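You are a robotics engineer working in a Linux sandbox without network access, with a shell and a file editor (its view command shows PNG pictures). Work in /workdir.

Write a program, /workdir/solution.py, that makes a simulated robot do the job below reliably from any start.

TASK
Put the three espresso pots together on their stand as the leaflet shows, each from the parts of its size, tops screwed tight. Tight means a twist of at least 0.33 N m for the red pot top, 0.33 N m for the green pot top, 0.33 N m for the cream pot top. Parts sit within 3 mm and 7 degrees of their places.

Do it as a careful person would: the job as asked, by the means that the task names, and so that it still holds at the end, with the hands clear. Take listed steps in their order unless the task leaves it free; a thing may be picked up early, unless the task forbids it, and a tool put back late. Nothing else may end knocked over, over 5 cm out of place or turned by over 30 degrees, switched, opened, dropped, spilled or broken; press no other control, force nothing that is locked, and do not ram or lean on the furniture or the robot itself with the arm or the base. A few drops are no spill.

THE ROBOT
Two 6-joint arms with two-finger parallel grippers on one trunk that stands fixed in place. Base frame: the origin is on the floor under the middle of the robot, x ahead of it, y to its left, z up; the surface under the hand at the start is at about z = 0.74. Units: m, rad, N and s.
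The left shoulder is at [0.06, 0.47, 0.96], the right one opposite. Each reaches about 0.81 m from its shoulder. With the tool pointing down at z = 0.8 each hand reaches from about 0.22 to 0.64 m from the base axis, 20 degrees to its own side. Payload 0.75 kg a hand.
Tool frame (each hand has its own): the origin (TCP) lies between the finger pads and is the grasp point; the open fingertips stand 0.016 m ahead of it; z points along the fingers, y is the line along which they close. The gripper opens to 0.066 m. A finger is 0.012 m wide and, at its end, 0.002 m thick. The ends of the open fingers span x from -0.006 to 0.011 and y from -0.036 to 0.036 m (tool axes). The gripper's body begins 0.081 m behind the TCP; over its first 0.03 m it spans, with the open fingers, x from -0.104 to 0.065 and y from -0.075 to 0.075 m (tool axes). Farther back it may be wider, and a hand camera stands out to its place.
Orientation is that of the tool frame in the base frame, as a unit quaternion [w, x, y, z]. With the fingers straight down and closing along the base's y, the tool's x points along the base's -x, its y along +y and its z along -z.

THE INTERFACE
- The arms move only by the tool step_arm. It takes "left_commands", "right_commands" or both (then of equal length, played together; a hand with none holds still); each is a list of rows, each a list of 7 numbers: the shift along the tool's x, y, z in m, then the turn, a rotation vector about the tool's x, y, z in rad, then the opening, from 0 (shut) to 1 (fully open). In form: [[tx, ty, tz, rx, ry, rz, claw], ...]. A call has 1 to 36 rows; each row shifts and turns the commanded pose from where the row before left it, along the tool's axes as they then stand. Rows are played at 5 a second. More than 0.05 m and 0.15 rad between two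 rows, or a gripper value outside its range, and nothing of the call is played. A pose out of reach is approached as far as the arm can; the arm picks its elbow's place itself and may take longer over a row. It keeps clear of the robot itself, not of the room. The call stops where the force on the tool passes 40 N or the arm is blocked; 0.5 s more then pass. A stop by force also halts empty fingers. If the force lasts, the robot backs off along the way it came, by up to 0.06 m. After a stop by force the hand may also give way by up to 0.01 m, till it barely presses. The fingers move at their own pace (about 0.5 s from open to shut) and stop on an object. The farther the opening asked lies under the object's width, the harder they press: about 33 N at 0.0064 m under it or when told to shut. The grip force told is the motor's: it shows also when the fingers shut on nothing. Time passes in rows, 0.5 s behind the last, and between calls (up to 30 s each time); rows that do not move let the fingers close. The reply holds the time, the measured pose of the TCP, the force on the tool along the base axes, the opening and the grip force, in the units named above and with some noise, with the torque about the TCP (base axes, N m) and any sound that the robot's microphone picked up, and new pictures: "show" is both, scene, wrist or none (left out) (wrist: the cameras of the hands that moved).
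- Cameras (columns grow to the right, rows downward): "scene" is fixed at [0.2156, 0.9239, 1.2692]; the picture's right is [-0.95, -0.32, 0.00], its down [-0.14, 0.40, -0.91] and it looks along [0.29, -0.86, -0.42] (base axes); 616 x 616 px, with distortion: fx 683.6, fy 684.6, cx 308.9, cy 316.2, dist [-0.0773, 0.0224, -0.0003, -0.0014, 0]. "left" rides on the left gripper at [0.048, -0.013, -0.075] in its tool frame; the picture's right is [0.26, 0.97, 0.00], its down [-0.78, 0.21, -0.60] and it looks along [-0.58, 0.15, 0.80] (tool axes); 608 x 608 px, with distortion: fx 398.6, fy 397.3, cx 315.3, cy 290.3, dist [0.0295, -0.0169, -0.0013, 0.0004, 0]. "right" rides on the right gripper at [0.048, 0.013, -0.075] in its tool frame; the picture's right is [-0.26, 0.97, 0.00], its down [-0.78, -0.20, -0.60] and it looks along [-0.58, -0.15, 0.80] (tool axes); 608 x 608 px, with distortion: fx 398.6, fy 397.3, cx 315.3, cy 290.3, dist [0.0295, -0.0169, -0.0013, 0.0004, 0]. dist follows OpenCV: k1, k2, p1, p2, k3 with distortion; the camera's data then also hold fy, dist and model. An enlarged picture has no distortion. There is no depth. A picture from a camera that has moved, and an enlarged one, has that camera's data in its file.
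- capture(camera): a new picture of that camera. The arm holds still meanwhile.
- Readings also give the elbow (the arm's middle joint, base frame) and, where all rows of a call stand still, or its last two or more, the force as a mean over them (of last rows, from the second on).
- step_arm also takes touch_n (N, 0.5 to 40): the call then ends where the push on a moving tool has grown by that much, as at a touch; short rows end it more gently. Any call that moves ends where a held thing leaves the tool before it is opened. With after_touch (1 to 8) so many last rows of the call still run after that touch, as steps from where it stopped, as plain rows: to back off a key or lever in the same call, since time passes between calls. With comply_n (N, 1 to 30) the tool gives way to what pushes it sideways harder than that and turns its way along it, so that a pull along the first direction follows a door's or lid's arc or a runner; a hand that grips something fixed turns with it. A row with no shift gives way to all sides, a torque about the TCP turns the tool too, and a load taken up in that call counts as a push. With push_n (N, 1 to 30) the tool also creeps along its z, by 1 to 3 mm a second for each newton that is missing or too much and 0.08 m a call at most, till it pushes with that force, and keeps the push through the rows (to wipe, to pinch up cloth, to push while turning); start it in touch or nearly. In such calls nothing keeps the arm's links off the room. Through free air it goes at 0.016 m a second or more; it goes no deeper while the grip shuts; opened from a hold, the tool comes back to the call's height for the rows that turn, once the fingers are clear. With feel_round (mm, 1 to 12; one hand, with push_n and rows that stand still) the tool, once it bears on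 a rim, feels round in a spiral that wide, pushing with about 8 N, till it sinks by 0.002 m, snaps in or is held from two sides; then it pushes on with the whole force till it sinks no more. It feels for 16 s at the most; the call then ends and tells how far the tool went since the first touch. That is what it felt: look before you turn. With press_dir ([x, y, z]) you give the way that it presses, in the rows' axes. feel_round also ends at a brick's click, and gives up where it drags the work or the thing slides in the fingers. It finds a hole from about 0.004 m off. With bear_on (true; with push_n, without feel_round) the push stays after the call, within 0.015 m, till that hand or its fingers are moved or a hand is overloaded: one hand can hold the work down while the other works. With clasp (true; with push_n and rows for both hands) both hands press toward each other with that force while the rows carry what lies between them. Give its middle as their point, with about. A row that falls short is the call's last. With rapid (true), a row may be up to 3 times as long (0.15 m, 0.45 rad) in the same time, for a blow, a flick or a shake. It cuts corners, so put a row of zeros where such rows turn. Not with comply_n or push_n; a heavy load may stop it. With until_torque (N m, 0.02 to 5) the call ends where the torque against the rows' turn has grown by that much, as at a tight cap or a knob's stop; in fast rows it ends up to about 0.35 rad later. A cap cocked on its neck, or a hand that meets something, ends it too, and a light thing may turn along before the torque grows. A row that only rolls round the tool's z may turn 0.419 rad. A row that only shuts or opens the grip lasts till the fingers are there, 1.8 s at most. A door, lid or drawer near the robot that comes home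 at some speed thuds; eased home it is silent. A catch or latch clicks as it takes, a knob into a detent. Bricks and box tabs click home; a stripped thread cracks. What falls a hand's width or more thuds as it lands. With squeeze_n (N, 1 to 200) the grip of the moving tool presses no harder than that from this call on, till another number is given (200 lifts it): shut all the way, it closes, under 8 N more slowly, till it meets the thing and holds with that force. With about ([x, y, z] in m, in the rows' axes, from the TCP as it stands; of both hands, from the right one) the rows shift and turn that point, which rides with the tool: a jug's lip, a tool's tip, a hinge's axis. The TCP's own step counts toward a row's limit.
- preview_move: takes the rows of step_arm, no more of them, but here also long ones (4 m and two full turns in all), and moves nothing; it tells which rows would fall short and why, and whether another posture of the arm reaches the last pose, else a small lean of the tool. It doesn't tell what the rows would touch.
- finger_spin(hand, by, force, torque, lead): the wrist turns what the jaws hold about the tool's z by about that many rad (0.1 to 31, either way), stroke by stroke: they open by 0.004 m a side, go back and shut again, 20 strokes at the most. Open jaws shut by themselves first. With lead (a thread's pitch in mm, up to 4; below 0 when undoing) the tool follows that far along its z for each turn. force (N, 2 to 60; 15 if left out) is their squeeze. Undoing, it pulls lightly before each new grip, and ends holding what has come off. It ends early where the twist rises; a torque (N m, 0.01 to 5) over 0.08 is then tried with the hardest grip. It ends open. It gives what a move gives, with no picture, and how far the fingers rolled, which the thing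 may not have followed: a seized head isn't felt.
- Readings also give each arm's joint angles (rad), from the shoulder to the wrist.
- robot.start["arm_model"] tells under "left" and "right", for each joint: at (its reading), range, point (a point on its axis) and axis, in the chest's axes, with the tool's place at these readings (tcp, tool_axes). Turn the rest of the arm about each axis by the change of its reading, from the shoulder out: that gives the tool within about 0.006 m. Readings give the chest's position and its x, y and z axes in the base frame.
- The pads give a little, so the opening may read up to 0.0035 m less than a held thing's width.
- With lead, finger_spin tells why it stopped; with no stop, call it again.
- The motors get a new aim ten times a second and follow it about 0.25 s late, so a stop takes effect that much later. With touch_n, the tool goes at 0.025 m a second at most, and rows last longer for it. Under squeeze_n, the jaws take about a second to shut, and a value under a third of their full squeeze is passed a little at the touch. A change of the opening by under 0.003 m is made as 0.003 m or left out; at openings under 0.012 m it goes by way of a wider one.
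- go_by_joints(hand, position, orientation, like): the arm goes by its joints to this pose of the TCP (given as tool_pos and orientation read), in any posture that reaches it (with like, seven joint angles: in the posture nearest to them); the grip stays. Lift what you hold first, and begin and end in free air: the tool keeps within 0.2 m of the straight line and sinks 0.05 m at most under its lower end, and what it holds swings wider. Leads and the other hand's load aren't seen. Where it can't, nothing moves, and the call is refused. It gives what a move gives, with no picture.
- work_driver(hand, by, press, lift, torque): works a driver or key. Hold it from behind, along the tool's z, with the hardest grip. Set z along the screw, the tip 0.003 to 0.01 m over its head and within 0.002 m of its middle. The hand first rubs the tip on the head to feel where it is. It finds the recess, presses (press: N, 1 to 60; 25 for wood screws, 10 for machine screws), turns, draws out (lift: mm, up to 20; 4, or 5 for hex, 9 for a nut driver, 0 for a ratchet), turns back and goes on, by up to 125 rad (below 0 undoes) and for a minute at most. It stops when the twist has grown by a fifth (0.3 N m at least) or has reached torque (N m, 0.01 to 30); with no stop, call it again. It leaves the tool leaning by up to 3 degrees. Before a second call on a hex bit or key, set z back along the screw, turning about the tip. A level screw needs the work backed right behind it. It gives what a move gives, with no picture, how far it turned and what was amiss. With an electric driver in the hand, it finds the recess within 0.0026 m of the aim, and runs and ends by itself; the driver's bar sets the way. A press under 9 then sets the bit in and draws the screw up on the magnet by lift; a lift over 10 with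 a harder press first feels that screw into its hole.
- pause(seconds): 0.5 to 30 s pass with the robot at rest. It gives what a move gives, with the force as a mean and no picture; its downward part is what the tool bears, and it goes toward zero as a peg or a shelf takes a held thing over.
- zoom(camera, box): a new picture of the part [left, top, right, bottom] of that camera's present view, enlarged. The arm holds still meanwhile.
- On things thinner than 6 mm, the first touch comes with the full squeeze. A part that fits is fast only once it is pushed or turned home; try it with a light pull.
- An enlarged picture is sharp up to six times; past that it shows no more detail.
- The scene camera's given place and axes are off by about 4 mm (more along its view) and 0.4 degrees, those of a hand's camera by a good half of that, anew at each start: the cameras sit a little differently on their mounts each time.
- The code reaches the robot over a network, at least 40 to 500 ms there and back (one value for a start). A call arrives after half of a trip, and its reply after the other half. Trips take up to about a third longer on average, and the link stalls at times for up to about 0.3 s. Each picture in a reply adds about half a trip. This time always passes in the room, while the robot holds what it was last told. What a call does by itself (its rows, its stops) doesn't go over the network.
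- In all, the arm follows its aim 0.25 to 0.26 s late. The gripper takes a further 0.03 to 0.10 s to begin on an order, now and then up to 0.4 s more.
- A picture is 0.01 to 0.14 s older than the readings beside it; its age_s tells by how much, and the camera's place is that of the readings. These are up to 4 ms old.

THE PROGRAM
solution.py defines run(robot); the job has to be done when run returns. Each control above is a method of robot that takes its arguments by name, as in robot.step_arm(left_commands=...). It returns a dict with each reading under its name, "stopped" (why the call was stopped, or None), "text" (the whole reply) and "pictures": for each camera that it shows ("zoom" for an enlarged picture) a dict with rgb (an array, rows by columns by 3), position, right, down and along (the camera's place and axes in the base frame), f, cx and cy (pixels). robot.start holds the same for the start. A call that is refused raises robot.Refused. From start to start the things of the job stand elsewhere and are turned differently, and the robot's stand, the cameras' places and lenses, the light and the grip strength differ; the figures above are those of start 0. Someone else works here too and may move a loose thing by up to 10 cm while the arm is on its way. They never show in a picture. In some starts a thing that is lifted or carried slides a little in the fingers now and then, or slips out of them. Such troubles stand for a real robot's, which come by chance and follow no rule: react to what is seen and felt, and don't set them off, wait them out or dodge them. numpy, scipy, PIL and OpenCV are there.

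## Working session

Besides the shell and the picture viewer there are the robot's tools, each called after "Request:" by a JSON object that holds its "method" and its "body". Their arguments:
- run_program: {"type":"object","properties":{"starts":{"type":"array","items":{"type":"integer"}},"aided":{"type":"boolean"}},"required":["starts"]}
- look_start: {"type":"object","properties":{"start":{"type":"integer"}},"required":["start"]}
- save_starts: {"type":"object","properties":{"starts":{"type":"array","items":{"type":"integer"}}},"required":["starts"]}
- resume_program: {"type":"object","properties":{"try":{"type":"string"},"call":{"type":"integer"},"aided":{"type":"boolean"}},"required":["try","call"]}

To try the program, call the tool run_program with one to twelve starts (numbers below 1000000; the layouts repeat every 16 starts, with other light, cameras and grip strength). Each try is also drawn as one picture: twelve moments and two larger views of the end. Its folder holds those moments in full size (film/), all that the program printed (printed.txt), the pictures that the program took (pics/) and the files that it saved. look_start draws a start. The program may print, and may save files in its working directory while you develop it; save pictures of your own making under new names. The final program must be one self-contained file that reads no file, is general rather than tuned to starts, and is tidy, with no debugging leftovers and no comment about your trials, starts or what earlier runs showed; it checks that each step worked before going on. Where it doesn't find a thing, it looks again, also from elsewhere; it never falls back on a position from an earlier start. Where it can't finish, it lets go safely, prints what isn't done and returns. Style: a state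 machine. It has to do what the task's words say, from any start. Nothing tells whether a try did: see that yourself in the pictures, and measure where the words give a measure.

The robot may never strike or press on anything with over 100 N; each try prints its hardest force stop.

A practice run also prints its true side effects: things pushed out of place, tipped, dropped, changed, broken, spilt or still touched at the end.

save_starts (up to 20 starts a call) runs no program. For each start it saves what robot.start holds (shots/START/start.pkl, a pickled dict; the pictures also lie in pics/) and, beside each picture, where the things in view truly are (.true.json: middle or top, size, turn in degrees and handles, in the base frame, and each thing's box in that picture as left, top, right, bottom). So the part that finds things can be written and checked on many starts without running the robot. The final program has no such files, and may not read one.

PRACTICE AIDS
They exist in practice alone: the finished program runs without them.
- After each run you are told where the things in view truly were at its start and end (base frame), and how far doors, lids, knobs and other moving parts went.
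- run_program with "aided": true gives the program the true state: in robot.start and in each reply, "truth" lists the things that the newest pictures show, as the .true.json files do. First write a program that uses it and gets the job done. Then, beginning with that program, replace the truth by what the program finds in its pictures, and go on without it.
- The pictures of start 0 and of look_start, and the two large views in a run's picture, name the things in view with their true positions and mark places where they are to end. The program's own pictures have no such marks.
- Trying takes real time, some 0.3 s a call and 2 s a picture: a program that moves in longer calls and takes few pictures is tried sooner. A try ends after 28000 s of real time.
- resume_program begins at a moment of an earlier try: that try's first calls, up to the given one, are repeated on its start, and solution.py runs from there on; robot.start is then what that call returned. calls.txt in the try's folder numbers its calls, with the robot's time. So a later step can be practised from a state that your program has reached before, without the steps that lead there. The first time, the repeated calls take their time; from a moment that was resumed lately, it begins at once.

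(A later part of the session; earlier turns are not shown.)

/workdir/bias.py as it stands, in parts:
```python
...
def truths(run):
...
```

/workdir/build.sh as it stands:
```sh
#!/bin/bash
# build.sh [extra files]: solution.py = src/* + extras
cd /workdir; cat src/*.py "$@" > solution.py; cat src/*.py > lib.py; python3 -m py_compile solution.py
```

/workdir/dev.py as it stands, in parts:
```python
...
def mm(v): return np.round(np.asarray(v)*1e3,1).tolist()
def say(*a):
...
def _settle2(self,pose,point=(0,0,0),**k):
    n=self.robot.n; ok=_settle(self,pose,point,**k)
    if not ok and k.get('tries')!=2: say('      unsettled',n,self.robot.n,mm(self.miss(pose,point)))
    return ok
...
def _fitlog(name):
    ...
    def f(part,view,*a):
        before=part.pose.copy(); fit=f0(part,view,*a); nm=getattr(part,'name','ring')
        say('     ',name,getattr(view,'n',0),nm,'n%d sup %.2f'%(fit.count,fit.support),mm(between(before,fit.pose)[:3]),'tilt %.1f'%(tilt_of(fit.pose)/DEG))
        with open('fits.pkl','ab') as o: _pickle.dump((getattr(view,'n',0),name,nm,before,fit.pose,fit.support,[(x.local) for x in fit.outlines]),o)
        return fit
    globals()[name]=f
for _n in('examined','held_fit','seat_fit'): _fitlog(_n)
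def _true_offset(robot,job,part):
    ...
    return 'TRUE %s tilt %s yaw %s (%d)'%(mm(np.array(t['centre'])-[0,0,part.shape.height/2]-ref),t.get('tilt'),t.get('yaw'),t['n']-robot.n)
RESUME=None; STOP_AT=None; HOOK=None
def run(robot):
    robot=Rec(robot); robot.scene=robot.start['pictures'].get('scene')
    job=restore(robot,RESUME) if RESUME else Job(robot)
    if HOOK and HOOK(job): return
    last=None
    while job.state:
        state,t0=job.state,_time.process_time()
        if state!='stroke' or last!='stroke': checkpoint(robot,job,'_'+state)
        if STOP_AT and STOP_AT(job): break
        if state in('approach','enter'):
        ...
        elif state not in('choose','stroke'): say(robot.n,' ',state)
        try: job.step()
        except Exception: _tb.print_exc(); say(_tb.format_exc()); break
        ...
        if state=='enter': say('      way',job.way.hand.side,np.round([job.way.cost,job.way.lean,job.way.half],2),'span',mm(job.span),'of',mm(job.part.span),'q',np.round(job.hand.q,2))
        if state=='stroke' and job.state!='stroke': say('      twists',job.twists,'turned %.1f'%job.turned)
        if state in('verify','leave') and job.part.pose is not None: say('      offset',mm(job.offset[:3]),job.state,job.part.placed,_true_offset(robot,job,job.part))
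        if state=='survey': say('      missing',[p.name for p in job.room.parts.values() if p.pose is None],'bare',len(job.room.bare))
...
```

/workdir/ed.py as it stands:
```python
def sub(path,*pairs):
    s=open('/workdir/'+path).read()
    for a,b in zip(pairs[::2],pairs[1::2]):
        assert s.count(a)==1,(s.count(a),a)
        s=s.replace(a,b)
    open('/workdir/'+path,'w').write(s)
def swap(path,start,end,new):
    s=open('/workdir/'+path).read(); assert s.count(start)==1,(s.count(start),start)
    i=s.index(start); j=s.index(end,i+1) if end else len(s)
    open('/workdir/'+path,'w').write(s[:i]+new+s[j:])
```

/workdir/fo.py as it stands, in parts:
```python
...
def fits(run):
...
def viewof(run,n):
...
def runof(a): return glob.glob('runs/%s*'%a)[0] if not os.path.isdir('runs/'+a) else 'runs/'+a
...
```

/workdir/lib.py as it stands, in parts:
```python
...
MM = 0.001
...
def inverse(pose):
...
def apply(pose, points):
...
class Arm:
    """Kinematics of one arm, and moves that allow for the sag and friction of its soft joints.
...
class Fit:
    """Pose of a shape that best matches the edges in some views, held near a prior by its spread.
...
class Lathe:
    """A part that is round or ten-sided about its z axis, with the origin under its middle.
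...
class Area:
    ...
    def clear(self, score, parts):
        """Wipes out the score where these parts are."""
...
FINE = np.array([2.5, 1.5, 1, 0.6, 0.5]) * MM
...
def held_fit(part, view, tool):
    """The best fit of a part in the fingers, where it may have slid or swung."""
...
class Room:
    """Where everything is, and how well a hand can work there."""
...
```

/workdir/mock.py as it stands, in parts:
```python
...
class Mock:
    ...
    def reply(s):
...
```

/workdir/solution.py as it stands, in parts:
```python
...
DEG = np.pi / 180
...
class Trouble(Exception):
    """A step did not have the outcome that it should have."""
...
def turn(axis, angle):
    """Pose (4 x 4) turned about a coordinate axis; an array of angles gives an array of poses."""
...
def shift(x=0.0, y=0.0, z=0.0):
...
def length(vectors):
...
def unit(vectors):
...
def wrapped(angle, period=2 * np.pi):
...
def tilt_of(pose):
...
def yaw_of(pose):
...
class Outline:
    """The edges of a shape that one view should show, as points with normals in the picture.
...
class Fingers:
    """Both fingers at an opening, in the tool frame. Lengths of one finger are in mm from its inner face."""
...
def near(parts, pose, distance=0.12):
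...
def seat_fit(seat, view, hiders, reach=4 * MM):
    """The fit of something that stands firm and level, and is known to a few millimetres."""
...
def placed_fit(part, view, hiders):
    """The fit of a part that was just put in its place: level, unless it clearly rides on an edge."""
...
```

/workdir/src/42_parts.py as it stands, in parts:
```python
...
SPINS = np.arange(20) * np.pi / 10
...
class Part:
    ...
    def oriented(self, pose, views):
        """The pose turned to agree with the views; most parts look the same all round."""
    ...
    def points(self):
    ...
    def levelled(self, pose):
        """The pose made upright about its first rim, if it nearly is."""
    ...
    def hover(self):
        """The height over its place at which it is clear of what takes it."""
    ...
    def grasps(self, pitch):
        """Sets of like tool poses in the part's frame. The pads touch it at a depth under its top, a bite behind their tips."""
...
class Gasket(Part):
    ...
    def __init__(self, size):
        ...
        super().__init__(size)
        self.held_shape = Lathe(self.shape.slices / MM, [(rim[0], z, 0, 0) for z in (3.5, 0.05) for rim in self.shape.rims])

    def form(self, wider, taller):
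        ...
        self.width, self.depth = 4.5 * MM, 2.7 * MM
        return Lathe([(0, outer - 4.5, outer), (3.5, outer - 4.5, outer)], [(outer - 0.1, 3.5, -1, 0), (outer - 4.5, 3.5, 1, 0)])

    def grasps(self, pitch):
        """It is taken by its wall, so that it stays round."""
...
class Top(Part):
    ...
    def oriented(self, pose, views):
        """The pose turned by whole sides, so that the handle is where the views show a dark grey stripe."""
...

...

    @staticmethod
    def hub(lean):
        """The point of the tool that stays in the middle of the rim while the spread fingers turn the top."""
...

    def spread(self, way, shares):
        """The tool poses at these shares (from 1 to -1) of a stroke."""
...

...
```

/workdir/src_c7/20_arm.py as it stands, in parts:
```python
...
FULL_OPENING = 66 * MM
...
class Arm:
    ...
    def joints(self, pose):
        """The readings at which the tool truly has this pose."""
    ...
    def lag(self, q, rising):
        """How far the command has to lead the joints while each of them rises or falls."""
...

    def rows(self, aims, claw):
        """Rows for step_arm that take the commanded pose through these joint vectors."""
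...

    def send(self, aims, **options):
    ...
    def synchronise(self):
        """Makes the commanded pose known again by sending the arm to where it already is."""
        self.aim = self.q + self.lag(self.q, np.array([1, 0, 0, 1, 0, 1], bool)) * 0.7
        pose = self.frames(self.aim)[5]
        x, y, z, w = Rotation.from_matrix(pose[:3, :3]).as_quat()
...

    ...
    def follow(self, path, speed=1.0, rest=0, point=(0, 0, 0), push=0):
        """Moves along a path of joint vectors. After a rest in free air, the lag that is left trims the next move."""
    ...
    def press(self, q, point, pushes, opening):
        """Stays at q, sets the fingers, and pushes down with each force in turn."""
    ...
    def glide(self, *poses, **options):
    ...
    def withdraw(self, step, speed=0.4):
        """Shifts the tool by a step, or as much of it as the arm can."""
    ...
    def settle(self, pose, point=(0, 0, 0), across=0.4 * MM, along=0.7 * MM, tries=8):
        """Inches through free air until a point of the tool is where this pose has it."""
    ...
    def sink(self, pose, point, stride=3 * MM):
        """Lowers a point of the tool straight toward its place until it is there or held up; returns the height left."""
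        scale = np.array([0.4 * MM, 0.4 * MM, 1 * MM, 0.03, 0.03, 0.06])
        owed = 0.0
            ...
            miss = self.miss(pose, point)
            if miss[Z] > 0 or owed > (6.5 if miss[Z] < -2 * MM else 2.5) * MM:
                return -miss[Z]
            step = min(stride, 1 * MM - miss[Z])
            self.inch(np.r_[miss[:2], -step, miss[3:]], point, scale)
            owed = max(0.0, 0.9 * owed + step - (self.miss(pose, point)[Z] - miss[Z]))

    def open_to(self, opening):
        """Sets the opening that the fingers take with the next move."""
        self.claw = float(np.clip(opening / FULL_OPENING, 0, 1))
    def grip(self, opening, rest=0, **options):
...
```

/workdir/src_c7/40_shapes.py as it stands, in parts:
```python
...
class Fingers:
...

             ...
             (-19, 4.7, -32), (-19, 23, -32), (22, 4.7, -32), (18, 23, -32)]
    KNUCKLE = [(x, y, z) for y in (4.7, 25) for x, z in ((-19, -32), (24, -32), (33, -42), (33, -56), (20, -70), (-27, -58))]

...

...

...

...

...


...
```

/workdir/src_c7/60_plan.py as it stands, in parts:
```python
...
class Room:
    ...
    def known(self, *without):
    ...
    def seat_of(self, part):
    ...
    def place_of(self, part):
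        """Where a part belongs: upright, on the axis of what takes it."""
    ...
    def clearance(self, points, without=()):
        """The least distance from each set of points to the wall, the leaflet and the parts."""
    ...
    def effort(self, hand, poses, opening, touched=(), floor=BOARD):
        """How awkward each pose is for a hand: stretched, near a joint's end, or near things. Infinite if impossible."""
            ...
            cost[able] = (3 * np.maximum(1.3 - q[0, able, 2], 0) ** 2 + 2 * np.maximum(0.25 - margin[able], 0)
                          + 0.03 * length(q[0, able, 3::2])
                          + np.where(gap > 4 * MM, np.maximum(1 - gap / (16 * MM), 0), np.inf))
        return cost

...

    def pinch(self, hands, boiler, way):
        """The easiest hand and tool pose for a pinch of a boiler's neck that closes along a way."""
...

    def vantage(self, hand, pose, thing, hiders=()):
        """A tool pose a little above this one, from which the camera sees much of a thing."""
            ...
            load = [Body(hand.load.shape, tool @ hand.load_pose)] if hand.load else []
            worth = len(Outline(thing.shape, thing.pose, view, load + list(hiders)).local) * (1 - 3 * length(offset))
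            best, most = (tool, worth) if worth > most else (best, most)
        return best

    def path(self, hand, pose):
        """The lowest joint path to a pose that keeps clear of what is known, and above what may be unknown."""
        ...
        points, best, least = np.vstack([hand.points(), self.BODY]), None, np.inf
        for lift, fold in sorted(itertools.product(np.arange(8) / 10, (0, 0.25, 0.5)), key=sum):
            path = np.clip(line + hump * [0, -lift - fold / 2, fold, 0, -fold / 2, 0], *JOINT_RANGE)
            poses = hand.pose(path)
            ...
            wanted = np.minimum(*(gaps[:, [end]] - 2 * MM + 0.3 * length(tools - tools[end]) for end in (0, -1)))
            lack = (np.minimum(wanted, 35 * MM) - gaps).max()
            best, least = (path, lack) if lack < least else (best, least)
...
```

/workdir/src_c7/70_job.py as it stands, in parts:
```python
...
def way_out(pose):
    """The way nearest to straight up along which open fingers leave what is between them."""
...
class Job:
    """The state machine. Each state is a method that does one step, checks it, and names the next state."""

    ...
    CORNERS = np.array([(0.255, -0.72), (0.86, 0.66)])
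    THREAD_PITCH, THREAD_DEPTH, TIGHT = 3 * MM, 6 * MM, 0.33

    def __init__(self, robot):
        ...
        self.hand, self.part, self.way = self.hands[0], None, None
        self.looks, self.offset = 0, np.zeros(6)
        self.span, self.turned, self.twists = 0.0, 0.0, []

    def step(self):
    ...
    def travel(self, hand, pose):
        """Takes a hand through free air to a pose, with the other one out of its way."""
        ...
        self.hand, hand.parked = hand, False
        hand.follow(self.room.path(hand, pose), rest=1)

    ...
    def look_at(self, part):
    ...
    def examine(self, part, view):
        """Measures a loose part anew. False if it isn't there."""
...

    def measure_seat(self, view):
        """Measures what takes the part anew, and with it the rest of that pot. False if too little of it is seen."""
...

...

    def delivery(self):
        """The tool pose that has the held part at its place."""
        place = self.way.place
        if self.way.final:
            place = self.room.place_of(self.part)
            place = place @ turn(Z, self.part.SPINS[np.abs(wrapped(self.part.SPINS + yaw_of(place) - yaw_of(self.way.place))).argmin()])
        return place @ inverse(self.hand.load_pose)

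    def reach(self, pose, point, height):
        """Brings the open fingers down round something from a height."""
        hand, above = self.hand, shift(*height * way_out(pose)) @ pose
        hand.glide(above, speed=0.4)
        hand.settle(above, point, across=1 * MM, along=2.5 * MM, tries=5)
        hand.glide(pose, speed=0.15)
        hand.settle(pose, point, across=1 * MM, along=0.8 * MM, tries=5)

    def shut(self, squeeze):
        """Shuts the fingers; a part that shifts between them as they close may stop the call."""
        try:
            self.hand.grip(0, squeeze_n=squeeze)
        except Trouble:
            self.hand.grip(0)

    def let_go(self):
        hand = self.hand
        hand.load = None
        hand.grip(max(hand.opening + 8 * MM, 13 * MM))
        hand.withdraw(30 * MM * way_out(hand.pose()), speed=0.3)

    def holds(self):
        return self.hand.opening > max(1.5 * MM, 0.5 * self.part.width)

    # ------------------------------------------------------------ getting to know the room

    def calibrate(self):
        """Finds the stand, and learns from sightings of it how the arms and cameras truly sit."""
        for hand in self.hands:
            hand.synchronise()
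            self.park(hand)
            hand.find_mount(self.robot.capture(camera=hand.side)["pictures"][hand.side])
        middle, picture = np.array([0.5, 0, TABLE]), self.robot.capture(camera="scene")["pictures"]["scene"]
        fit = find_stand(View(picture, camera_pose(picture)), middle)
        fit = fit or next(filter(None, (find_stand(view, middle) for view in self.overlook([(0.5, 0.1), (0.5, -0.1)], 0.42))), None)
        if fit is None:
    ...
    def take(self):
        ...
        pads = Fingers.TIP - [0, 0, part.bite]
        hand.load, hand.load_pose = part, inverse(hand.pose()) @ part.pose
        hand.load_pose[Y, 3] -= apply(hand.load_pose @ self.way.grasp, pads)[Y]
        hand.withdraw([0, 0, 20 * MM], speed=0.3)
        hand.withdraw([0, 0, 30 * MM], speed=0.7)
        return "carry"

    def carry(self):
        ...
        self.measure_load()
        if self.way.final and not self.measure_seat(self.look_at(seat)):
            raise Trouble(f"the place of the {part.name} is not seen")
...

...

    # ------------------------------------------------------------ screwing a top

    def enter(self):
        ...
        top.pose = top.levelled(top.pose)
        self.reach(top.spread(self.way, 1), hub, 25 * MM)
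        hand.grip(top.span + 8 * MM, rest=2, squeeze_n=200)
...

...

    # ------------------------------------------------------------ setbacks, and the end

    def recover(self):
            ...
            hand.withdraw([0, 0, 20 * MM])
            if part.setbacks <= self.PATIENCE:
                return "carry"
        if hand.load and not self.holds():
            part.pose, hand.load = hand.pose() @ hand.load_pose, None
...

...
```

View /workdir/v/a.png

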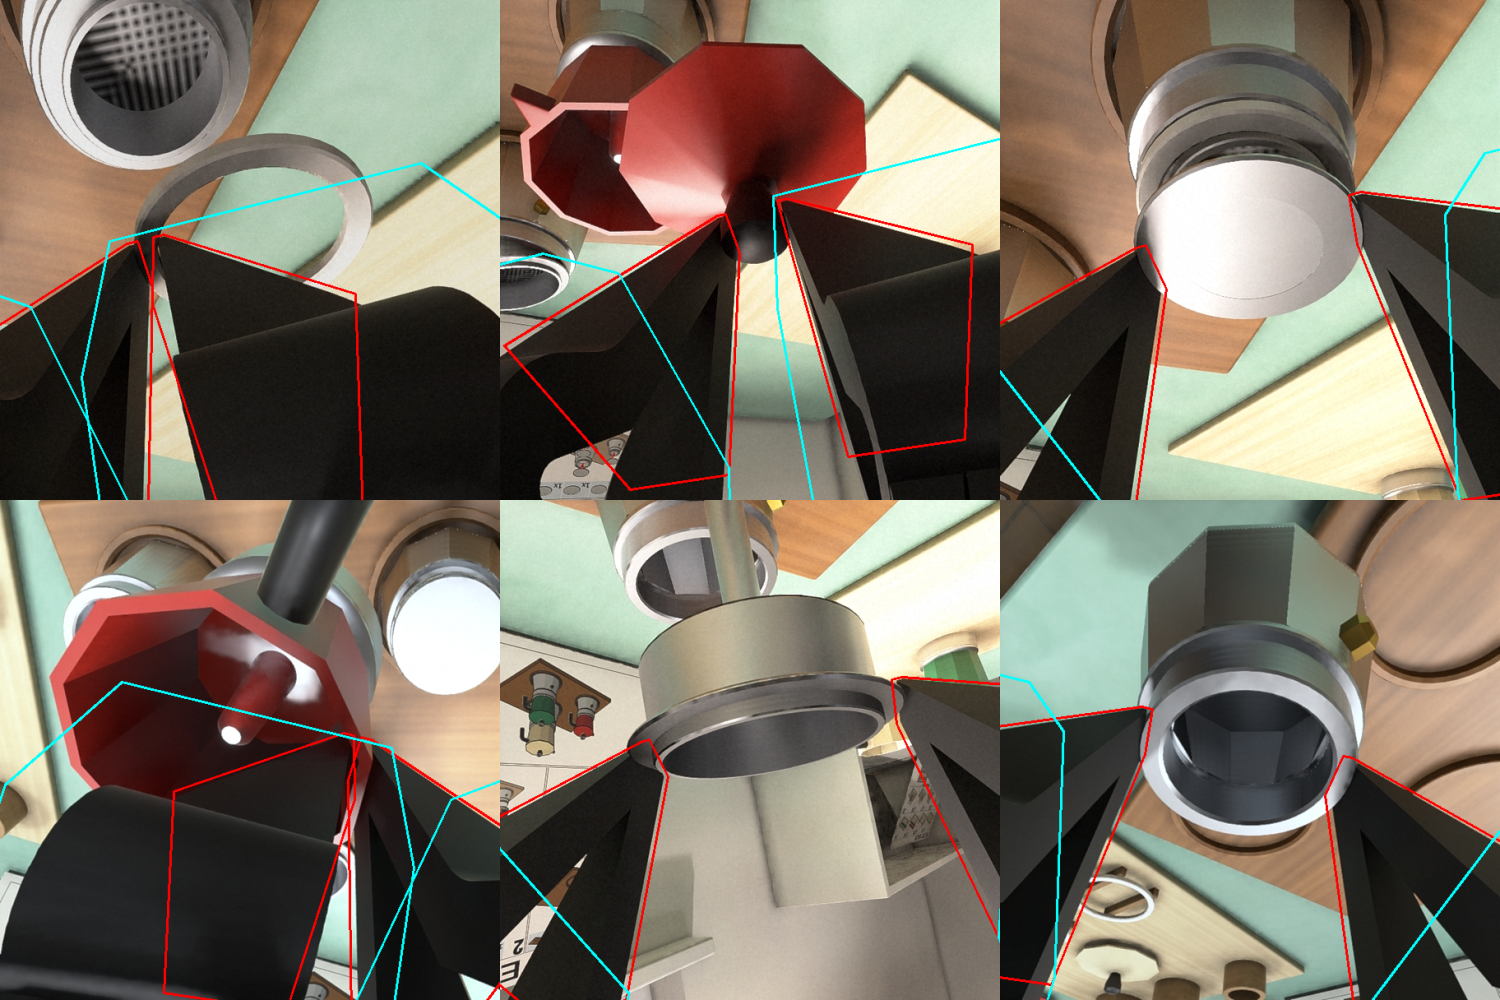

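```bash
cd /workdir && python3 - <<'EOF'
from fo import *
run=runof('041_start0')
def ray(v,u):
    u=np.array(u)*608/500; d=np.r_[(u-v.centre)/v.focal,1]; c=inverse(v.tool)@v.pose; return c[:3,3]*1e3,c[:3,:3]@d
for n,pts in ((638,[(178,356),(300,318),(435,287),(470,294),(499,320),(215,499)]),(848,[(335,338),(220,310),(100,287),(50,320),(10,420),(300,499)]),(1002,[(330,296),(499,250),(385,499)])):
    v=viewof(run,n)
    for u in pts:
        e,d=ray(v,u); print(n,u,np.round(e,1),'slope %.3f'%(d[0]/d[2]),[ (z,round(e[0]+d[0]/d[2]*(z-e[2]),1),round(abs(e[1]+d[1]/d[2]*(z-e[2]))-v.opening*500,1)) for z in(-35,-42,-50,-58)])
EOF
```

```text
638 (178, 356) [ 47.3  13.9 -74.5] slope -0.757 [(-35, np.float64(17.4), np.float64(5.3)), (-42, np.float64(22.7), np.float64(6.4)), (-50, np.float64(28.7), np.float64(7.7)), (-58, np.float64(34.8), np.float64(9.0))]
638 (300, 318) [ 47.3  13.9 -74.5] slope -0.720 [(-35, np.float64(18.9), np.float64(17.7)), (-42, np.float64(23.9), np.float64(16.7)), (-50, np.float64(29.7), np.float64(15.4)), (-58, np.float64(35.4), np.float64(14.2))]
638 (435, 287) [ 47.3  13.9 -74.5] slope -0.713 [(-35, np.float64(19.1), np.float64(30.1)), (-42, np.float64(24.1), np.float64(26.8)), (-50, np.float64(29.8), np.float64(23.1)), (-58, np.float64(35.5), np.float64(19.3))]
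638 (470, 294) [ 47.3  13.9 -74.5] slope -0.754 [(-35, np.float64(17.5), np.float64(33.3)), (-42, np.float64(22.8), np.float64(29.5)), (-50, np.float64(28.8), np.float64(25.1)), (-58, np.float64(34.9), np.float64(20.7))]
638 (499, 320) [ 47.3  13.9 -74.5] slope -0.851 [(-35, np.float64(13.7), np.float64(36.3)), (-42, np.float64(19.7), np.float64(32.0)), (-50, np.float64(26.5), np.float64(26.9)), (-58, np.float64(33.3), np.float64(21.9))]
638 (215, 499) [ 47.3  13.9 -74.5] slope -1.371 [(-35, np.float64(-6.9), np.float64(4.3)), (-42, np.float64(2.7), np.float64(5.6)), (-50, np.float64(13.7), np.float64(7.1)), (-58, np.float64(24.7), np.float64(8.6))]
848 (335, 338) [ 49.6 -13.8 -77. ] slope -0.736 [(-35, np.float64(18.7), np.float64(5.3)), (-42, np.float64(23.8), np.float64(6.5)), (-50, np.float64(29.7), np.float64(7.8)), (-58, np.float64(35.6), np.float64(9.1))]
848 (220, 310) [ 49.6 -13.8 -77. ] slope -0.723 [(-35, np.float64(19.2), np.float64(18.2)), (-42, np.float64(24.3), np.float64(17.2)), (-50, np.float64(30.0), np.float64(16.1)), (-58, np.float64(35.8), np.float64(15.0))]
848 (100, 287) [ 49.6 -13.8 -77. ] slope -0.730 [(-35, np.float64(18.9), np.float64(30.5)), (-42, np.float64(24.0), np.float64(27.5)), (-50, np.float64(29.9), np.float64(24.0)), (-58, np.float64(35.7), np.float64(20.5))]
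848 (50, 320) [ 49.6 -13.8 -77. ] slope -0.867 [(-35, np.float64(13.2), np.float64(36.0)), (-42, np.float64(19.2), np.float64(32.1)), (-50, np.float64(26.2), np.float64(27.5)), (-58, np.float64(33.1), np.float64(23.0))]
848 (10, 420) [ 49.6 -13.8 -77. ] slope -1.297 [(-35, np.float64(-4.9), np.float64(42.8)), (-42, np.float64(4.2), np.float64(37.7)), (-50, np.float64(14.6), np.float64(31.9)), (-58, np.float64(24.9), np.float64(26.1))]
848 (300, 499) [ 49.6 -13.8 -77. ] slope -1.477 [(-35, np.float64(-12.5), np.float64(3.0)), (-42, np.float64(-2.1), np.float64(4.6)), (-50, np.float64(9.7), np.float64(6.3)), (-58, np.float64(21.5), np.float64(8.1))]
1002 (330, 296) [ 47.3  13.9 -74.5] slope -0.757 [(-35, np.float64(17.4), np.float64(6.8)), (-42, np.float64(22.7), np.float64(6.8)), (-50, np.float64(28.8), np.float64(6.9)), (-58, np.float64(34.8), np.float64(6.9))]
1002 (499, 250) [ 47.3  13.9 -74.5] slope -0.720 [(-35, np.float64(18.9), np.float64(25.6)), (-42, np.float64(23.9), np.float64(22.3)), (-50, np.float64(29.7), np.float64(18.5)), (-58, np.float64(35.4), np.float64(14.8))]
1002 (385, 499) [ 47.3  13.9 -74.5] slope -1.986 [(-35, np.float64(-31.2), np.float64(8.8)), (-42, np.float64(-17.3), np.float64(8.5)), (-50, np.float64(-1.4), np.float64(8.1)), (-58, np.float64(14.5), np.float64(7.7))]
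```

```bash
cd /workdir && python3 - <<'EOF'
from ed import *
sub('src/40_shapes.py',"for y in (4.7, 25) for x, z in ((-19, -32), (24, -32), (33, -42), (33, -56), (20, -70), (-27, -58))]",
"for y in (6.5, 27) for x, z in ((-19, -32), (16, -32), (24, -42), (28, -54), (20, -70), (-27, -58))]")
EOF
./build.sh; python3 t_ver.py | grep held
```

```text
202 held small basket 161 0.54 [-1.  -0.9  0.6] tilt 1.8 true 2 [ 9.1 -1.8  2.1]
205 held small basket 160 0.50 [ 0.6  0.  -0.1] tilt 1.2 true 2 [ 9.5 -1.7  1.5]
430 held large basket 167 0.55 [-0.   0.5  0.1] tilt 1.2 true 1 [11.  -1.5  2. ]
433 held large basket 170 0.49 [-0.2 -0.2  0.1] tilt 0.3 true 0 [11.1 -0.7  2.5]
638 held small gasket 107 0.53 [-1.1 -1.1 -1.1] tilt 2.9 true 2 [11.1 -0.5 -0.5]
641 held small gasket 107 0.55 [-0.  -0.1  0.1] tilt 11.4 true 12 [10.6 -0.5 -1.8]
```

View /workdir/v/a.png

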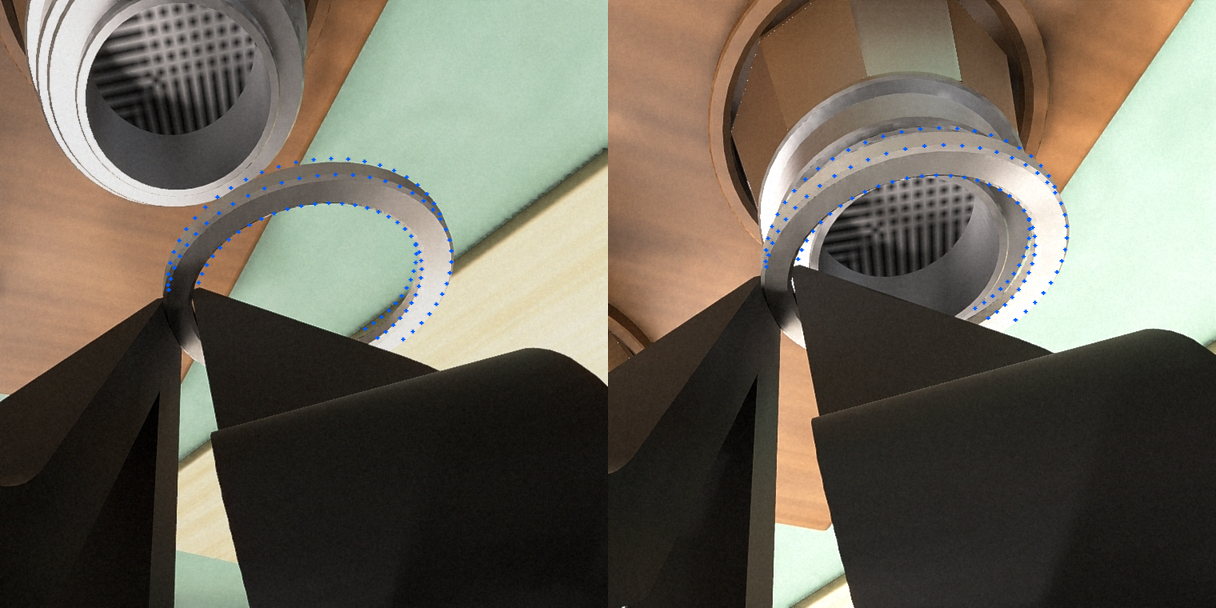

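```bash
cd /workdir && cat > t_g.py <<'EOF'
from bias import *
run=runof('041_start0'); T=truths(run); R=Room(); p=R.parts[Gasket,0]
F={n:(b,po) for (n,kind,nm,b,po,s,l) in fits(run) if nm=='small gasket'}
V={n:viewof(run,n) for n in (638,641,629,704,655,696)}
p.pose=F[638][0]; f=held_fit(p,V[638],V[638].tool); S={n:F[n][1] for n in V}; S[638]=f.pose; S[641]=V[641].tool@inverse(V[638].tool)@f.pose
res=[]
for o,t in itertools.product((21.7,21.85,22,22.15,22.3,22.45),(2.6,2.8,3,3.2,3.5)):
    i=18
    sh=Lathe([(3.5-t,i,o),(3.5,i,o)],[(r,z,0,0) for z in(3.5,3.55-t) for r in(o,i)])
    fs=[Fit(sh,S[n],[.003]*3+[.1]*3,[V[n]],FINE[1:]) for n in V]
    res.append((np.mean([f.support for f in fs]),o,t,[round(f.support,2) for f in fs],[round((apply(f.pose,[0,0,1.75*MM])[2]-T[n]['gasket',0]['centre'][2])*1e3,1) for f,n in zip(fs,V)]))
for r in sorted(res)[::-1][:5]: print(np.round(r[0],3),r[1],r[2],np.array(r[3]),np.array(r[4]))
EOF
python3 t_g.py
```

```text
0.687 22.45 2.6 [0.73 0.66 0.78 0.71 0.62 0.63] [ 1.1 -0.3 -0.7  0.5  0.2  0.3]
0.653 22.45 2.8 [0.68 0.62 0.73 0.7  0.6  0.59] [ 0.9 -1.  -0.8  0.5  0.1  0.5]
0.639 22.3 2.6 [0.69 0.64 0.68 0.63 0.57 0.62] [ 1.8 -0.  -0.1  0.6  0.3  0.7]
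0.625 22.3 2.8 [0.65 0.64 0.67 0.61 0.58 0.6 ] [ 1.2 -0.1 -0.2  0.7  0.2  0.8]
0.615 22.45 3 [0.59 0.59 0.67 0.69 0.59 0.56] [-0.4 -1.4 -0.9  0.6  0.1  0.6]
```

```bash
cd /workdir && sed -i 's/itertools.product((21.7,21.85,22,22.15,22.3,22.45),(2.6,2.8,3,3.2,3.5))/itertools.product((22.3,22.45,22.6,22.75),(2.1,2.3,2.5,2.7))/' t_g.py && python3 t_g.py
```

```text
0.722 22.6 2.3 [0.75 0.69 0.85 0.75 0.64 0.65] [ 0.7 -0.6 -1.3  0.  -0.4  0.2]
0.711 22.6 2.5 [0.73 0.71 0.82 0.74 0.63 0.64] [ 0.5 -0.6 -1.3  0.1 -0.4  0.1]
0.7 22.6 2.1 [0.69 0.65 0.83 0.77 0.63 0.64] [ 0.8 -0.5 -1.3 -0.  -0.3  0.2]
0.696 22.45 2.5 [0.75 0.67 0.79 0.72 0.62 0.63] [ 1.1 -0.2 -0.7  0.4  0.1  0.3]
0.688 22.75 2.1 [0.68 0.63 0.78 0.71 0.66 0.66] [ 0.4 -1.1 -1.6 -0.5 -0.4 -0.1]
```

```bash
cd /workdir && python3 - <<'EOF'
from ed import *
sub('src/42_parts.py',
"""        self.held_shape = Lathe(self.shape.slices / MM, [(rim[0], z, 0, 0) for z in (3.5, 0.05) for rim in self.shape.rims])
""","""        outer, inner = (rim[0] for rim in self.shape.rims)
        self.held_shape = Lathe([(0.7, inner, outer), (3.2, inner, outer)],
                                [(radius, z, 0, 0) for z in (3.2, 0.75) for radius in (outer, inner)])
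""",
"[(outer - 0.1, 3.5, -1, 0), (outer - 4.5, 3.5, 1, 0)]","[(outer, 3.3, -1, 0), (outer - 4.5, 3.3, 1, 0)]")

sub('src/20_arm.py',
"""        \"\"\"Lowers a point of the tool straight toward its place until it is there or held up; returns the height left.\"\"\"
""","""        \"\"\"Lowers a point of the tool straight toward its place until it is there or held up, and ends its push.\"\"\"
""",
"""            if miss[Z] > 0 or owed > (6.5 if miss[Z] < -2 * MM else 2.5) * MM:
                return -miss[Z]
""","""            if miss[Z] > -0.5 * MM or owed > (6.5 if miss[Z] < -2 * MM else 2.5) * MM:
                break
""",
"""(self.miss(pose, point)[Z] - miss[Z]))
""","""(self.miss(pose, point)[Z] - miss[Z]))
        if owed > 1.5 * MM:
            self.send([self.at_ease()])
""",
"""        self.aim = self.q + self.lag(self.q, np.array([1, 0, 0, 1, 0, 1], bool)) * 0.7
""","""        self.aim = self.at_ease()
""",
"""    def rows(self, aims, claw):""","""    def at_ease(self):
        \"\"\"The command that keeps the arm where it is without a push.\"\"\"
        return self.q + (self.lag(self.q, np.ones(6, bool)) + self.lag(self.q, np.zeros(6, bool))) / 2

    def rows(self, aims, claw):""")

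sub('src/60_plan.py',
"""                          + 0.03 * length(q[0, able, 3::2])
""","""                          + 0.03 * length(q[0, able, 3::2]) + 0.02 * length((q[0, able] - hand.q)[:, 3::2])
""",
"""            worth = len(Outline(thing.shape, thing.pose, view, load + list(hiders)).local) * (1 - 3 * length(offset))
""","""            slant = length(unit(view.eye - apply(thing.pose, [0, 0, thing.shape.height]))[:2])
            worth = len(Outline(thing.shape, thing.pose, view, load + list(hiders)).local)
            worth *= (1 - 3 * length(offset)) * min(1, 0.5 + slant)
""",
"""        for lift, fold in sorted(itertools.product(np.arange(8) / 10, (0, 0.25, 0.5)), key=sum):
""","""        for lift, fold in sorted(itertools.product((0, 0.05, 0.1, 0.15, 0.2, 0.3, 0.4, 0.55, 0.7), (0, 0.25, 0.5)), key=sum):
""",
"(np.minimum(wanted, 35 * MM) - gaps).max()","(np.minimum(wanted, (15 if hand.load else 35) * MM) - gaps).max()")
swap('src/60_plan.py','    def pinch(','    def vantage','''    def pinch(self, hand, boiler, way):
        """The easiest tool pose for a pinch of a boiler's neck that closes along a way."""
        found = []
        for pitch in np.arange(-4, 10) / 10:
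            poses = shift(z=5.5 * MM) @ boiler.pose @ boiler.grasps(pitch)[0]
            cost = self.effort(hand, poses, FULL_OPENING, self.pot(boiler.size))
            cost += pitch ** 2 + 4 * (1 - np.abs(poses[:, :2, Y] @ way))
            found.append((cost.min(), poses[cost.argmin()]))
        return min(found, key=lambda one: one[0])[1]

''')

J='src/70_job.py'
sub(J,"        self.looks, self.offset = 0, np.zeros(6)\n        self.span, self.turned, self.twists = 0.0, 0.0, []\n",
"        self.looks, self.origin, self.span, self.inside = 0, None, 0.0, False\n",
"        hand.follow(self.room.path(hand, pose), rest=1)","        hand.follow(self.room.path(hand, pose), speed=0.65 if hand.load else 1, rest=1)",
"        hand.load, hand.load_pose = part, inverse(hand.pose()) @ part.pose\n","        hand.load, hand.load_pose, self.origin = part, inverse(hand.pose()) @ part.pose, part.pose\n",
"""        hand.withdraw([0, 0, 30 * MM], speed=0.7)
""","""        if self.room.clearance(apply(hand.pose()[None], hand.points()), [part])[0] < 10 * MM:
            hand.withdraw([0, 0, 30 * MM], speed=0.6)
""")
swap(J,'    def measure_seat','    def delivery','''    def hiders(self, thing):
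        return near(self.room.known(thing), thing.pose, 0.2)

    def measure_seat(self):
        """Measures what takes the part anew, and with it the rest of that pot."""
        seat, pot = self.room.seat_of(self.part), self.room.pot(self.part.size)
        view = self.look_at(seat)
        for reach in (4 * MM, 12 * MM):
            fit = seat_fit(seat, view, self.hiders(seat), reach)
            if fit.support > 0.35:
                move = fit.pose @ inverse(seat.pose)
                for thing in {seat, *pot}:
                    thing.pose = move @ thing.pose
                return
        raise Trouble(f"the place of the {self.part.name} is not seen")

    def measure_load(self, least=0.0):
        """Measures how the part lies in the fingers; a change under the least is left out."""
        hand, part = self.hand, self.part
        part.pose = hand.pose() @ hand.load_pose
        fit = held_fit(part, self.look_at(part), hand.pose())
        if fit.support < 0.25:
            raise Trouble(f"the {part.name} is not seen in the fingers")
        if length(apply(fit.pose, part.points()) - apply(part.pose, part.points())).mean() > least:
            part.pose, hand.load_pose = fit.pose, inverse(hand.pose()) @ fit.pose

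''')
swap(J,'    def let_go','    def holds','''    def let_go(self):
        """Frees the fingers from what they are round or in, and lifts them off it."""
        hand = self.hand
        hand.load = None
        hand.grip(max(self.span - 19 * MM, 14 * MM) if self.inside else max(hand.opening + 9 * MM, 13 * MM))
        hand.withdraw(30 * MM * way_out(hand.pose()), speed=0.3)
        self.inside = False

''')
swap(J,'        if self.way.final and not self.measure_seat','    # ------------------------------------------------------------ screwing','''        if self.way.final:
            self.measure_seat()
        return "lower"

    def lower(self):
        """Lines the part up over its place, lowers it as far as the fingers allow, and lets go."""
        part, hand = self.part, self.hand
        entry, stop = (part.ENTRY * MM, part.STOP * MM) if self.way.final else (4 * MM, -1 * MM)
        hand.glide(*(shift(z=height) @ self.delivery() for height in (part.hover(), entry + 3 * MM)), speed=0.3, rest=1)
        self.measure_load(1 * MM)
        pose, point = self.delivery(), hand.load_pose[:3, 3]
        hand.settle(shift(z=entry) @ pose, point, across=0.45 * MM, along=(2 if stop < entry else 1.3) * MM, tries=10)
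        if stop < entry:
            hand.sink(shift(z=stop) @ pose, point)
        part.pose = pose @ hand.load_pose
        self.let_go()
        return "verify" if self.way.final else "choose"

    def verify(self):
        """Checks that the part sits in its place."""
        part, hand, room = self.part, self.hand, self.room
        place = room.place_of(part)
        part.pose = shift(*place[:3, 3]) @ turn(Z, yaw_of(part.pose))
        self.travel(hand, room.vantage(hand, shift(z=-15 * MM) @ hand.pose(), part, room.pot(part.size)))
        view = self.look_at(part)
        fit = placed_fit(part, view, self.hiders(part))
        if fit.support > part.LEAST - 0.05:
            part.pose = part.oriented(fit.pose, [view])
        elif not self.examine(part, view):
            print(f"The {part.name} is not in its place.")
            return "locate"
        miss = part.pose[:3, 3] - place[:3, 3]
        twisted = len(part.SPINS) < len(SPINS) and abs(wrapped(yaw_of(part.pose) - yaw_of(place), np.pi / 5)) > 6 * DEG
        if length(miss[:2]) < 3 * MM and miss[Z] < 2 * MM and tilt_of(part.pose) < 2.7 * DEG and not twisted:
            part.pose, part.placed = shift(z=-miss[Z]) @ part.levelled(part.pose), True
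            return "choose"
        print(f"The {part.name} does not sit well.")
        part.setbacks += 1
        fits = room.parts[Boiler, part.size].width + length(miss[:2]) + 2 * MM < FULL_OPENING
        flat = isinstance(part, (Gasket, Disc)) and length(miss) < 8 * MM
        return "centre" if flat and fits and part.setbacks % 3 and part.setbacks <= self.PATIENCE else "choose"

    def centre(self):
        """Nudges a gasket or disc home, along its slope, by a light pinch of the boiler's neck."""
        hand, part, boiler = self.hand, self.part, self.room.parts[Boiler, self.part.size]
        miss = (part.pose - boiler.pose)[:2, 3]
        pose = self.room.pinch(hand, boiler, unit(part.pose[:2, Z] if tilt_of(part.pose) > 2 * DEG else miss))
        hand.open_to(FULL_OPENING)
        self.travel(hand, shift(z=35 * MM) @ pose)
        self.reach(shift(*miss / 2) @ pose, Fingers.TIP, 18 * MM)
        self.shut(6)
        self.let_go()
        return "verify"

''')
swap(J,'        self.reach(top.spread(self.way, 1), hub, 25 * MM)','    # ------------------------------------------------------------ setbacks','''        self.inside, self.span = True, top.span
        self.reach(top.spread(self.way, 1), hub, 25 * MM)
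        hand.grip(top.span + 8 * MM, rest=2, squeeze_n=200)
        self.span = hand.opening - 1 * MM
        return "stroke"

    def stroke(self):
        """Turns the top by one stroke while pressing the pot onto the stand, and feels the twist."""
        top, hand, way = self.part, self.hand, self.way
        hub, arc = top.hub(way.lean), hand.joints(top.spread(way, np.linspace(1, -1, 9)))
        hard = (top.rises() > 0.12).sum()
        push = min(22 + 3 * hard, 31) if hard or top.turned > 10 else 14
        hand.press(arc[0], hub, (0, 0, 4, 8), self.span - 2 * MM)
        hand.press(arc[0], hub, (12, push), self.span + 4 * MM)
        hand.follow(arc, speed=0.6, rest=1, point=hub, push=push)
        top.twists.append(hand.reply[hand.side + "_wrist_torque"][Z])
        hand.press(arc[-1], hub, (8, 0), self.span - 2 * MM)
        hand.grip(max(self.span - 19 * MM, 14 * MM), rest=1)
        if top.turned * self.THREAD_PITCH / (2 * np.pi) < self.THREAD_DEPTH:
            top.pose = shift(z=-way.half * self.THREAD_PITCH / np.pi) @ top.pose
        top.turned += 2 * way.half
        if (top.rises()[-3:] > self.TIGHT + 0.03).sum() >= 2 or hard > 6 or top.turned > 22 + 6 * top.setbacks:
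            return "leave"
        hand.follow(np.vstack([hand.q, arc[::-1]]), rest=1)
        hand.settle(top.spread(way, 1), hub, across=1 * MM, along=2 * MM, tries=2)
        return "stroke"

    def leave(self):
        """Takes the fingers out, and checks that the top has gone down its thread and is tight."""
        top, hand = self.part, self.hand
        self.let_go()
        self.travel(hand, self.room.vantage(hand, shift(z=-15 * MM) @ hand.pose(), top))
        if not self.examine(top, self.look_at(top)):
            raise Trouble(f"the {top.name} is not seen")
        depth = self.room.place_of(top)[Z, 3] - top.pose[Z, 3]
        top.pose, top.tight = top.levelled(top.pose), depth > 2.5 * MM and top.rises()[-4:].max() > self.TIGHT
        if not top.tight:
            print(f"The {top.name} is not tight yet.")
            top.setbacks += 3
        return "choose"

''')
sub(J,"""            if part.setbacks <= self.PATIENCE:
                return "carry"
""","""            if part.setbacks > self.PATIENCE:
                self.way = self.way._replace(place=self.origin, final=False)
            if part.setbacks <= self.PATIENCE + 2:
                return "carry"
""","THREAD_PITCH, THREAD_DEPTH, TIGHT = 3 * MM, 6 * MM, 0.33","THREAD_PITCH, THREAD_DEPTH, TIGHT = 2.5 * MM, 5 * MM, 0.33")
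sub('src/42_parts.py','''    @staticmethod
    def hub''','''    def rises(self):
        """By how much the twist of each stroke lay over that of the first, free-running ones."""
        return np.array(self.twists) - (np.median(self.twists[:5]) if self.twists else 0)

    @staticmethod
    def hub''')
sub('dev.py',"for _n in('examined','held_fit','seat_fit'): _fitlog(_n)","for _n in('examined','held_fit','seat_fit','placed_fit'): _fitlog(_n)",
"before=part.pose.copy(); fit=f0(part,view,*a); nm=getattr(part,'name','ring')","before=part.pose.copy(); fit=f0(part,view,*a); nm=getattr(part,'name','ring')\n        if nm=='ring' and not isinstance(part.shape,Ring): return fit",
"say('      twists',job.twists,'turned %.1f'%job.turned)","say('      twists',job.part.twists,'turned %.1f'%job.part.turned)",
"say('      offset',mm(job.offset[:3]),job.state,job.part.placed,","say('      offset',mm((job.part.pose-job.room.place_of(job.part))[:3,3]),job.state,job.part.placed,job.part.tight,",
"""    if not ok and k.get('tries')!=2: say(""","""    if k.get('tries')==10: say('      settled',n,self.robot.n,ok,mm(-self.miss(pose,point)[:3]))
    elif not ok and k.get('tries')!=2: say(""")
EOF
./build.sh dev.py; grep -n "self.offset\|job.offset\|\.turned" solution.py | head -20; python3 mock.py 2>&1 | tail -5; cat mock.py | head -40
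```

```text
117:        self.offsets, self.flex, self.base = np.zeros(6), np.zeros(6), np.eye(4)
149:        return self.base @ self.frames(q + self.offsets + self.flex * self.levers(q))[5]
166:        q = self.solve(inverse(self.base) @ pose) - self.offsets
437:        self.offsets, self.strengths = np.zeros((2, len(self.local)))
441:            self.offsets, self.strengths = self.view.find_edges(self.pixels, self.normals, self.signed, reach)
446:        return ((self.view.project(apply(pose, self.local)) - self.pixels) * self.normals).sum(1) - self.offsets
813:        self.turned, self.twists = 0.0, []
1775:        push = min(22 + 3 * hard, 31) if hard or top.turned > 10 else 14
1782:        if top.turned * self.THREAD_PITCH / (2 * np.pi) < self.THREAD_DEPTH:
1784:        top.turned += 2 * way.half
1785:        if (top.rises()[-3:] > self.TIGHT + 0.03).sum() >= 2 or hard > 6 or top.turned > 22 + 6 * top.setbacks:
1957:        if state=='stroke' and job.state!='stroke': say('      twists',job.part.twists,'turned %.1f'%job.part.turned)
Traceback (most recent call last):
  File "/workdir/mock.py", line 32, in <module>
    L=[json.loads(l) for l in open('/workdir/runs/%s/log.jsonl'%sys.argv[1])]
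                                                                ~~~~~~~~^^^
IndexError: list index out of range
"""python3 mock.py RUN CALL : dry-runs solution.py against ideal arms and blank pictures"""
import sys,os,json,runpy,pickle,numpy as np
sys.path.insert(0,'/workdir'); import lib
from lib import *
class Mock:
    class Refused(Exception): pass
    def __init__(s,start,reply=None):
        s.start=start; s.arms={k:Arm(s,k) for k in('left','right')}; s.t=0
        for k,a in s.arms.items():
            if reply: a.read(reply)
            a.cmd=a.frames(a.q)[5]
    def reply(s):
        r=dict(stopped=None,text='',pictures={},time_s=s.t)
        for k,a in s.arms.items():
            q=np.zeros(7);q[REAL_JOINTS]=a.q*a.signs
            r.update({k+'_joint angles':q.tolist(),k+'_tool_pos':a.frames(a.q)[5][:3,3].tolist(),k+'_opening':a.opening,k+'_force':[0,0,0],k+'_wrist_torque':[0,0,0],k+'_grasp_force':0})
        return r
    def step_arm(s,**kw):
        for k,a in s.arms.items():
            rows=kw.get(k+'_commands',[]); assert len(rows)<=36
            for r in rows:
                r=np.array(r);assert length(r[:3])<=.05 and (length(r[3:6])<=.15 or abs(r[5])<.42) and 0<=r[6]<=1,r
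                a.cmd=a.cmd@nudged(np.eye(4),r[:6]);a.opening=max(r[6]*.066,.005);s.t+=.2
                q=a.solve(a.cmd)
                if not np.isnan(q).any(): a.q=q
        return s.reply()
    def pic(s,c): return dict(s.start['pictures'][c],rgb=np.full((608,608,3),128,np.uint8))
    def capture(s,camera): return dict(pictures={camera:s.pic(camera)})
    def zoom(s,camera,box): return dict(pictures={'zoom':s.pic(camera)})
    def __getattr__(s,n): return lambda **kw:s.reply()
if __name__=='__main__':
    L=[json.loads(l) for l in open('/workdir/runs/%s/log.jsonl'%sys.argv[1])]
    r=[l for l in L if l['n']<=int(sys.argv[2]) and 'left_opening' in l][-1]
    os.makedirs('/tmp/mock',exist_ok=True);os.chdir('/tmp/mock')
    runpy.run_path('/workdir/solution.py')['run'](Mock(pickle.load(open('/workdir/shots/0/start.pkl','rb')),r))
```

```bash
cd /workdir && python3 - <<'EOF'
from ed import *
J='src/70_job.py'
sub(J,"""        hand.withdraw([0, 0, 20 * MM], speed=0.3)
        if self.room.clearance(apply(hand.pose()[None], hand.points()), [part])[0] < 10 * MM:
            hand.withdraw([0, 0, 30 * MM], speed=0.6)
""","""        lifts = np.array([shift(z=height * MM) for height in (20, 35, 50, 65, 80)])
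        gaps = self.room.clearance(apply(lifts @ hand.pose(), hand.points()), [part])
        hand.withdraw(lifts[np.argmax(gaps >= min(8 * MM, gaps.max())), :3, 3], speed=0.3)
""",
"hard = (top.rises() > 0.12).sum()","hard = np.cumprod(top.rises()[::-1] > 0.12).sum()",
"or hard > 6 or top.turned","or hard > 6 + top.setbacks or top.turned")
sub('dev.py',"""        if state=='stroke' and job.state!='stroke':""","""        if state=='stroke': FZ.append(job.fz)
        if state=='stroke' and job.state!='stroke': say('      fz',FZ); FZ.clear()
        if state=='stroke' and job.state!='stroke':""",
"RESUME=None; STOP_AT=None; HOOK=None\n","""RESUME=None; STOP_AT=None; HOOK=None; FZ=[]
_follow=Arm.follow
def _follow2(self,*a,**k):
    _follow(self,*a,**k)
    if k.get('push'): Job.fz=round(self.reply[self.side+'_force'][2])
Arm.follow=_follow2; Job.fz=0
""")
EOF
./build.sh dev.py; df -h /workdir | tail -1; du -sh runs runs/041_start0 runs/041_start0/pics
cat > exp.py <<'EOF'
RESUME='041_start0/ck0077_approach.pkl'
def HOOK(job):
    # dry run: all fits return the prior
    global examined,held_fit,seat_fit,placed_fit
    class F:
        def __init__(s,part,*a): s.pose=part.pose; s.support=.9
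    examined=held_fit=seat_fit=placed_fit=F
    for p in job.room.parts.values():
        q=type(p)(p.size); q.pose=p.pose; p.__dict__=q.__dict__
    job.inside=False
    grip=Arm.grip
    def g(self,opening,rest=0,**o):
        r=grip(self,opening,rest,**o)
        if opening==0: self.robot.robot.hold=job.part.width
        else: self.robot.robot.hold=0
        self.opening=max(self.opening,self.robot.robot.hold); return r
    Arm.grip=g
    rd=Arm.read
    def r2(self,reply):
        rd(self,reply); self.opening=max(self.opening,getattr(self.robot.robot,'hold',0)) if self.claw==0 else self.opening; return reply
    Arm.read=r2
    Arm.lag=lambda self,q,rising: np.zeros(6)
EOF
./build.sh dev.py exp.py; rm -rf /tmp/mock; timeout 500 python3 mock.py 041_start0 77 2>&1 | tail -8; grep -c . /tmp/mock/dev.txt; grep -i "==\|Error\|!!" /tmp/mock/dev.txt | cut -c1-120 | head -40
```

```text
/dev/vda        252G  3.7G   78G   5% /
2.1G	runs
    try: return _send(self,aims,**o)
                ~~~~~^^^^^^^^^^^^^^^
  File "/workdir/solution.py", line 210, in send
    reply = self.read(self.robot.step_arm(**command, **options))
  File "/workdir/solution.py", line 1987, in r2
    rd(self,reply); self.opening=max(self.opening,getattr(self.robot.robot,'hold',0)) if self.claw==0 else self.opening; return reply
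                                 ~~~^^^^^^^^^^^^^^^^^^^^^^^^^^^^^^^^^^^^^^^^^^^^^^^^^
TypeError: '>' not supported between instances of 'function' and 'float'
29
77 == approach small boiler left cost 0.09 final True pitch 0.25 at [530.5, 221.5, 747.6]
    rd(self,reply); self.opening=max(self.opening,getattr(self.robot.robot,'hold',0)) if self.claw==0 else self.opening;
TypeError: '>' not supported between instances of 'function' and 'float'
```

```bash
cd /workdir && sed -i "s/    job.inside=False/    job.inside=False; job.robot.robot.hold=0/" exp.py && cp exp.py dry.py && ./build.sh dev.py dry.py; rm -rf /tmp/mock; timeout 500 python3 mock.py 041_start0 77 2>&1 | tail -8; grep -c . /tmp/mock/dev.txt; grep -i "==\|Error\|!!" /tmp/mock/dev.txt | cut -c1-120 | head -40
```

```text
The large top is not tight yet.
The large top is not tight yet.
Not done: the small top is not tight.
Not done: the medium top is not tight.
Not done: the large top is not tight.
Not done: the small lid is not in its place.
Not done: the medium lid is not in its place.
Not done: the large lid is not in its place.
186
77 == approach small boiler left cost 0.09 final True pitch 0.25 at [530.5, 221.5, 747.6]
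99 == approach medium boiler left cost 2.56 final True pitch 1.00 at [773.6, 247.0, 740.4]
121 == approach large boiler left cost 0.91 final True pitch 0.75 at [369.6, 269.5, 748.8]
143 == approach small basket right cost 0.91 final True pitch 0.70 at [725.8, -337.9, 736.7]
166 == approach medium basket right cost 0.54 final True pitch 0.70 at [722.6, -420.6, 739.6]
188 == approach large basket right cost 1.32 final True pitch 0.80 at [764.5, -573.0, 738.6]
224 == approach small gasket right cost 0.21 final True pitch 0.30 at [468.5, -349.7, 753.9]
251 == approach medium gasket right cost 0.02 final True pitch 0.05 at [466.4, -437.8, 753.6]
268 == approach large gasket right cost 0.53 final True pitch 0.60 at [470.1, -261.2, 754.2]
286 == approach small disc right cost 0.24 final True pitch 0.35 at [385.9, -436.4, 751.0]
304 == approach medium disc right cost 0.02 final True pitch 0.05 at [390.3, -258.9, 752.4]
335 == approach large disc right cost 0.59 final True pitch 0.60 at [388.0, -347.5, 752.1]
362 == approach small top left cost 0.12 final True pitch 0.18 at [382.4, 392.6, 743.5]
386 == enter small top
535 == enter small top
656 == enter small top
784 == approach medium top left cost 1.82 final True pitch 0.81 at [512.9, 337.1, 746.1]
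807 == enter medium top
907 == enter medium top
986 == enter medium top
1065 == approach large top left cost 1.32 final True pitch 0.71 at [623.4, 399.9, 744.0]
1089 == enter large top
1289 == enter large top
1446 == enter large top
```

```bash
cd /workdir && ./build.sh dev.py
```

```text
(no output)
```

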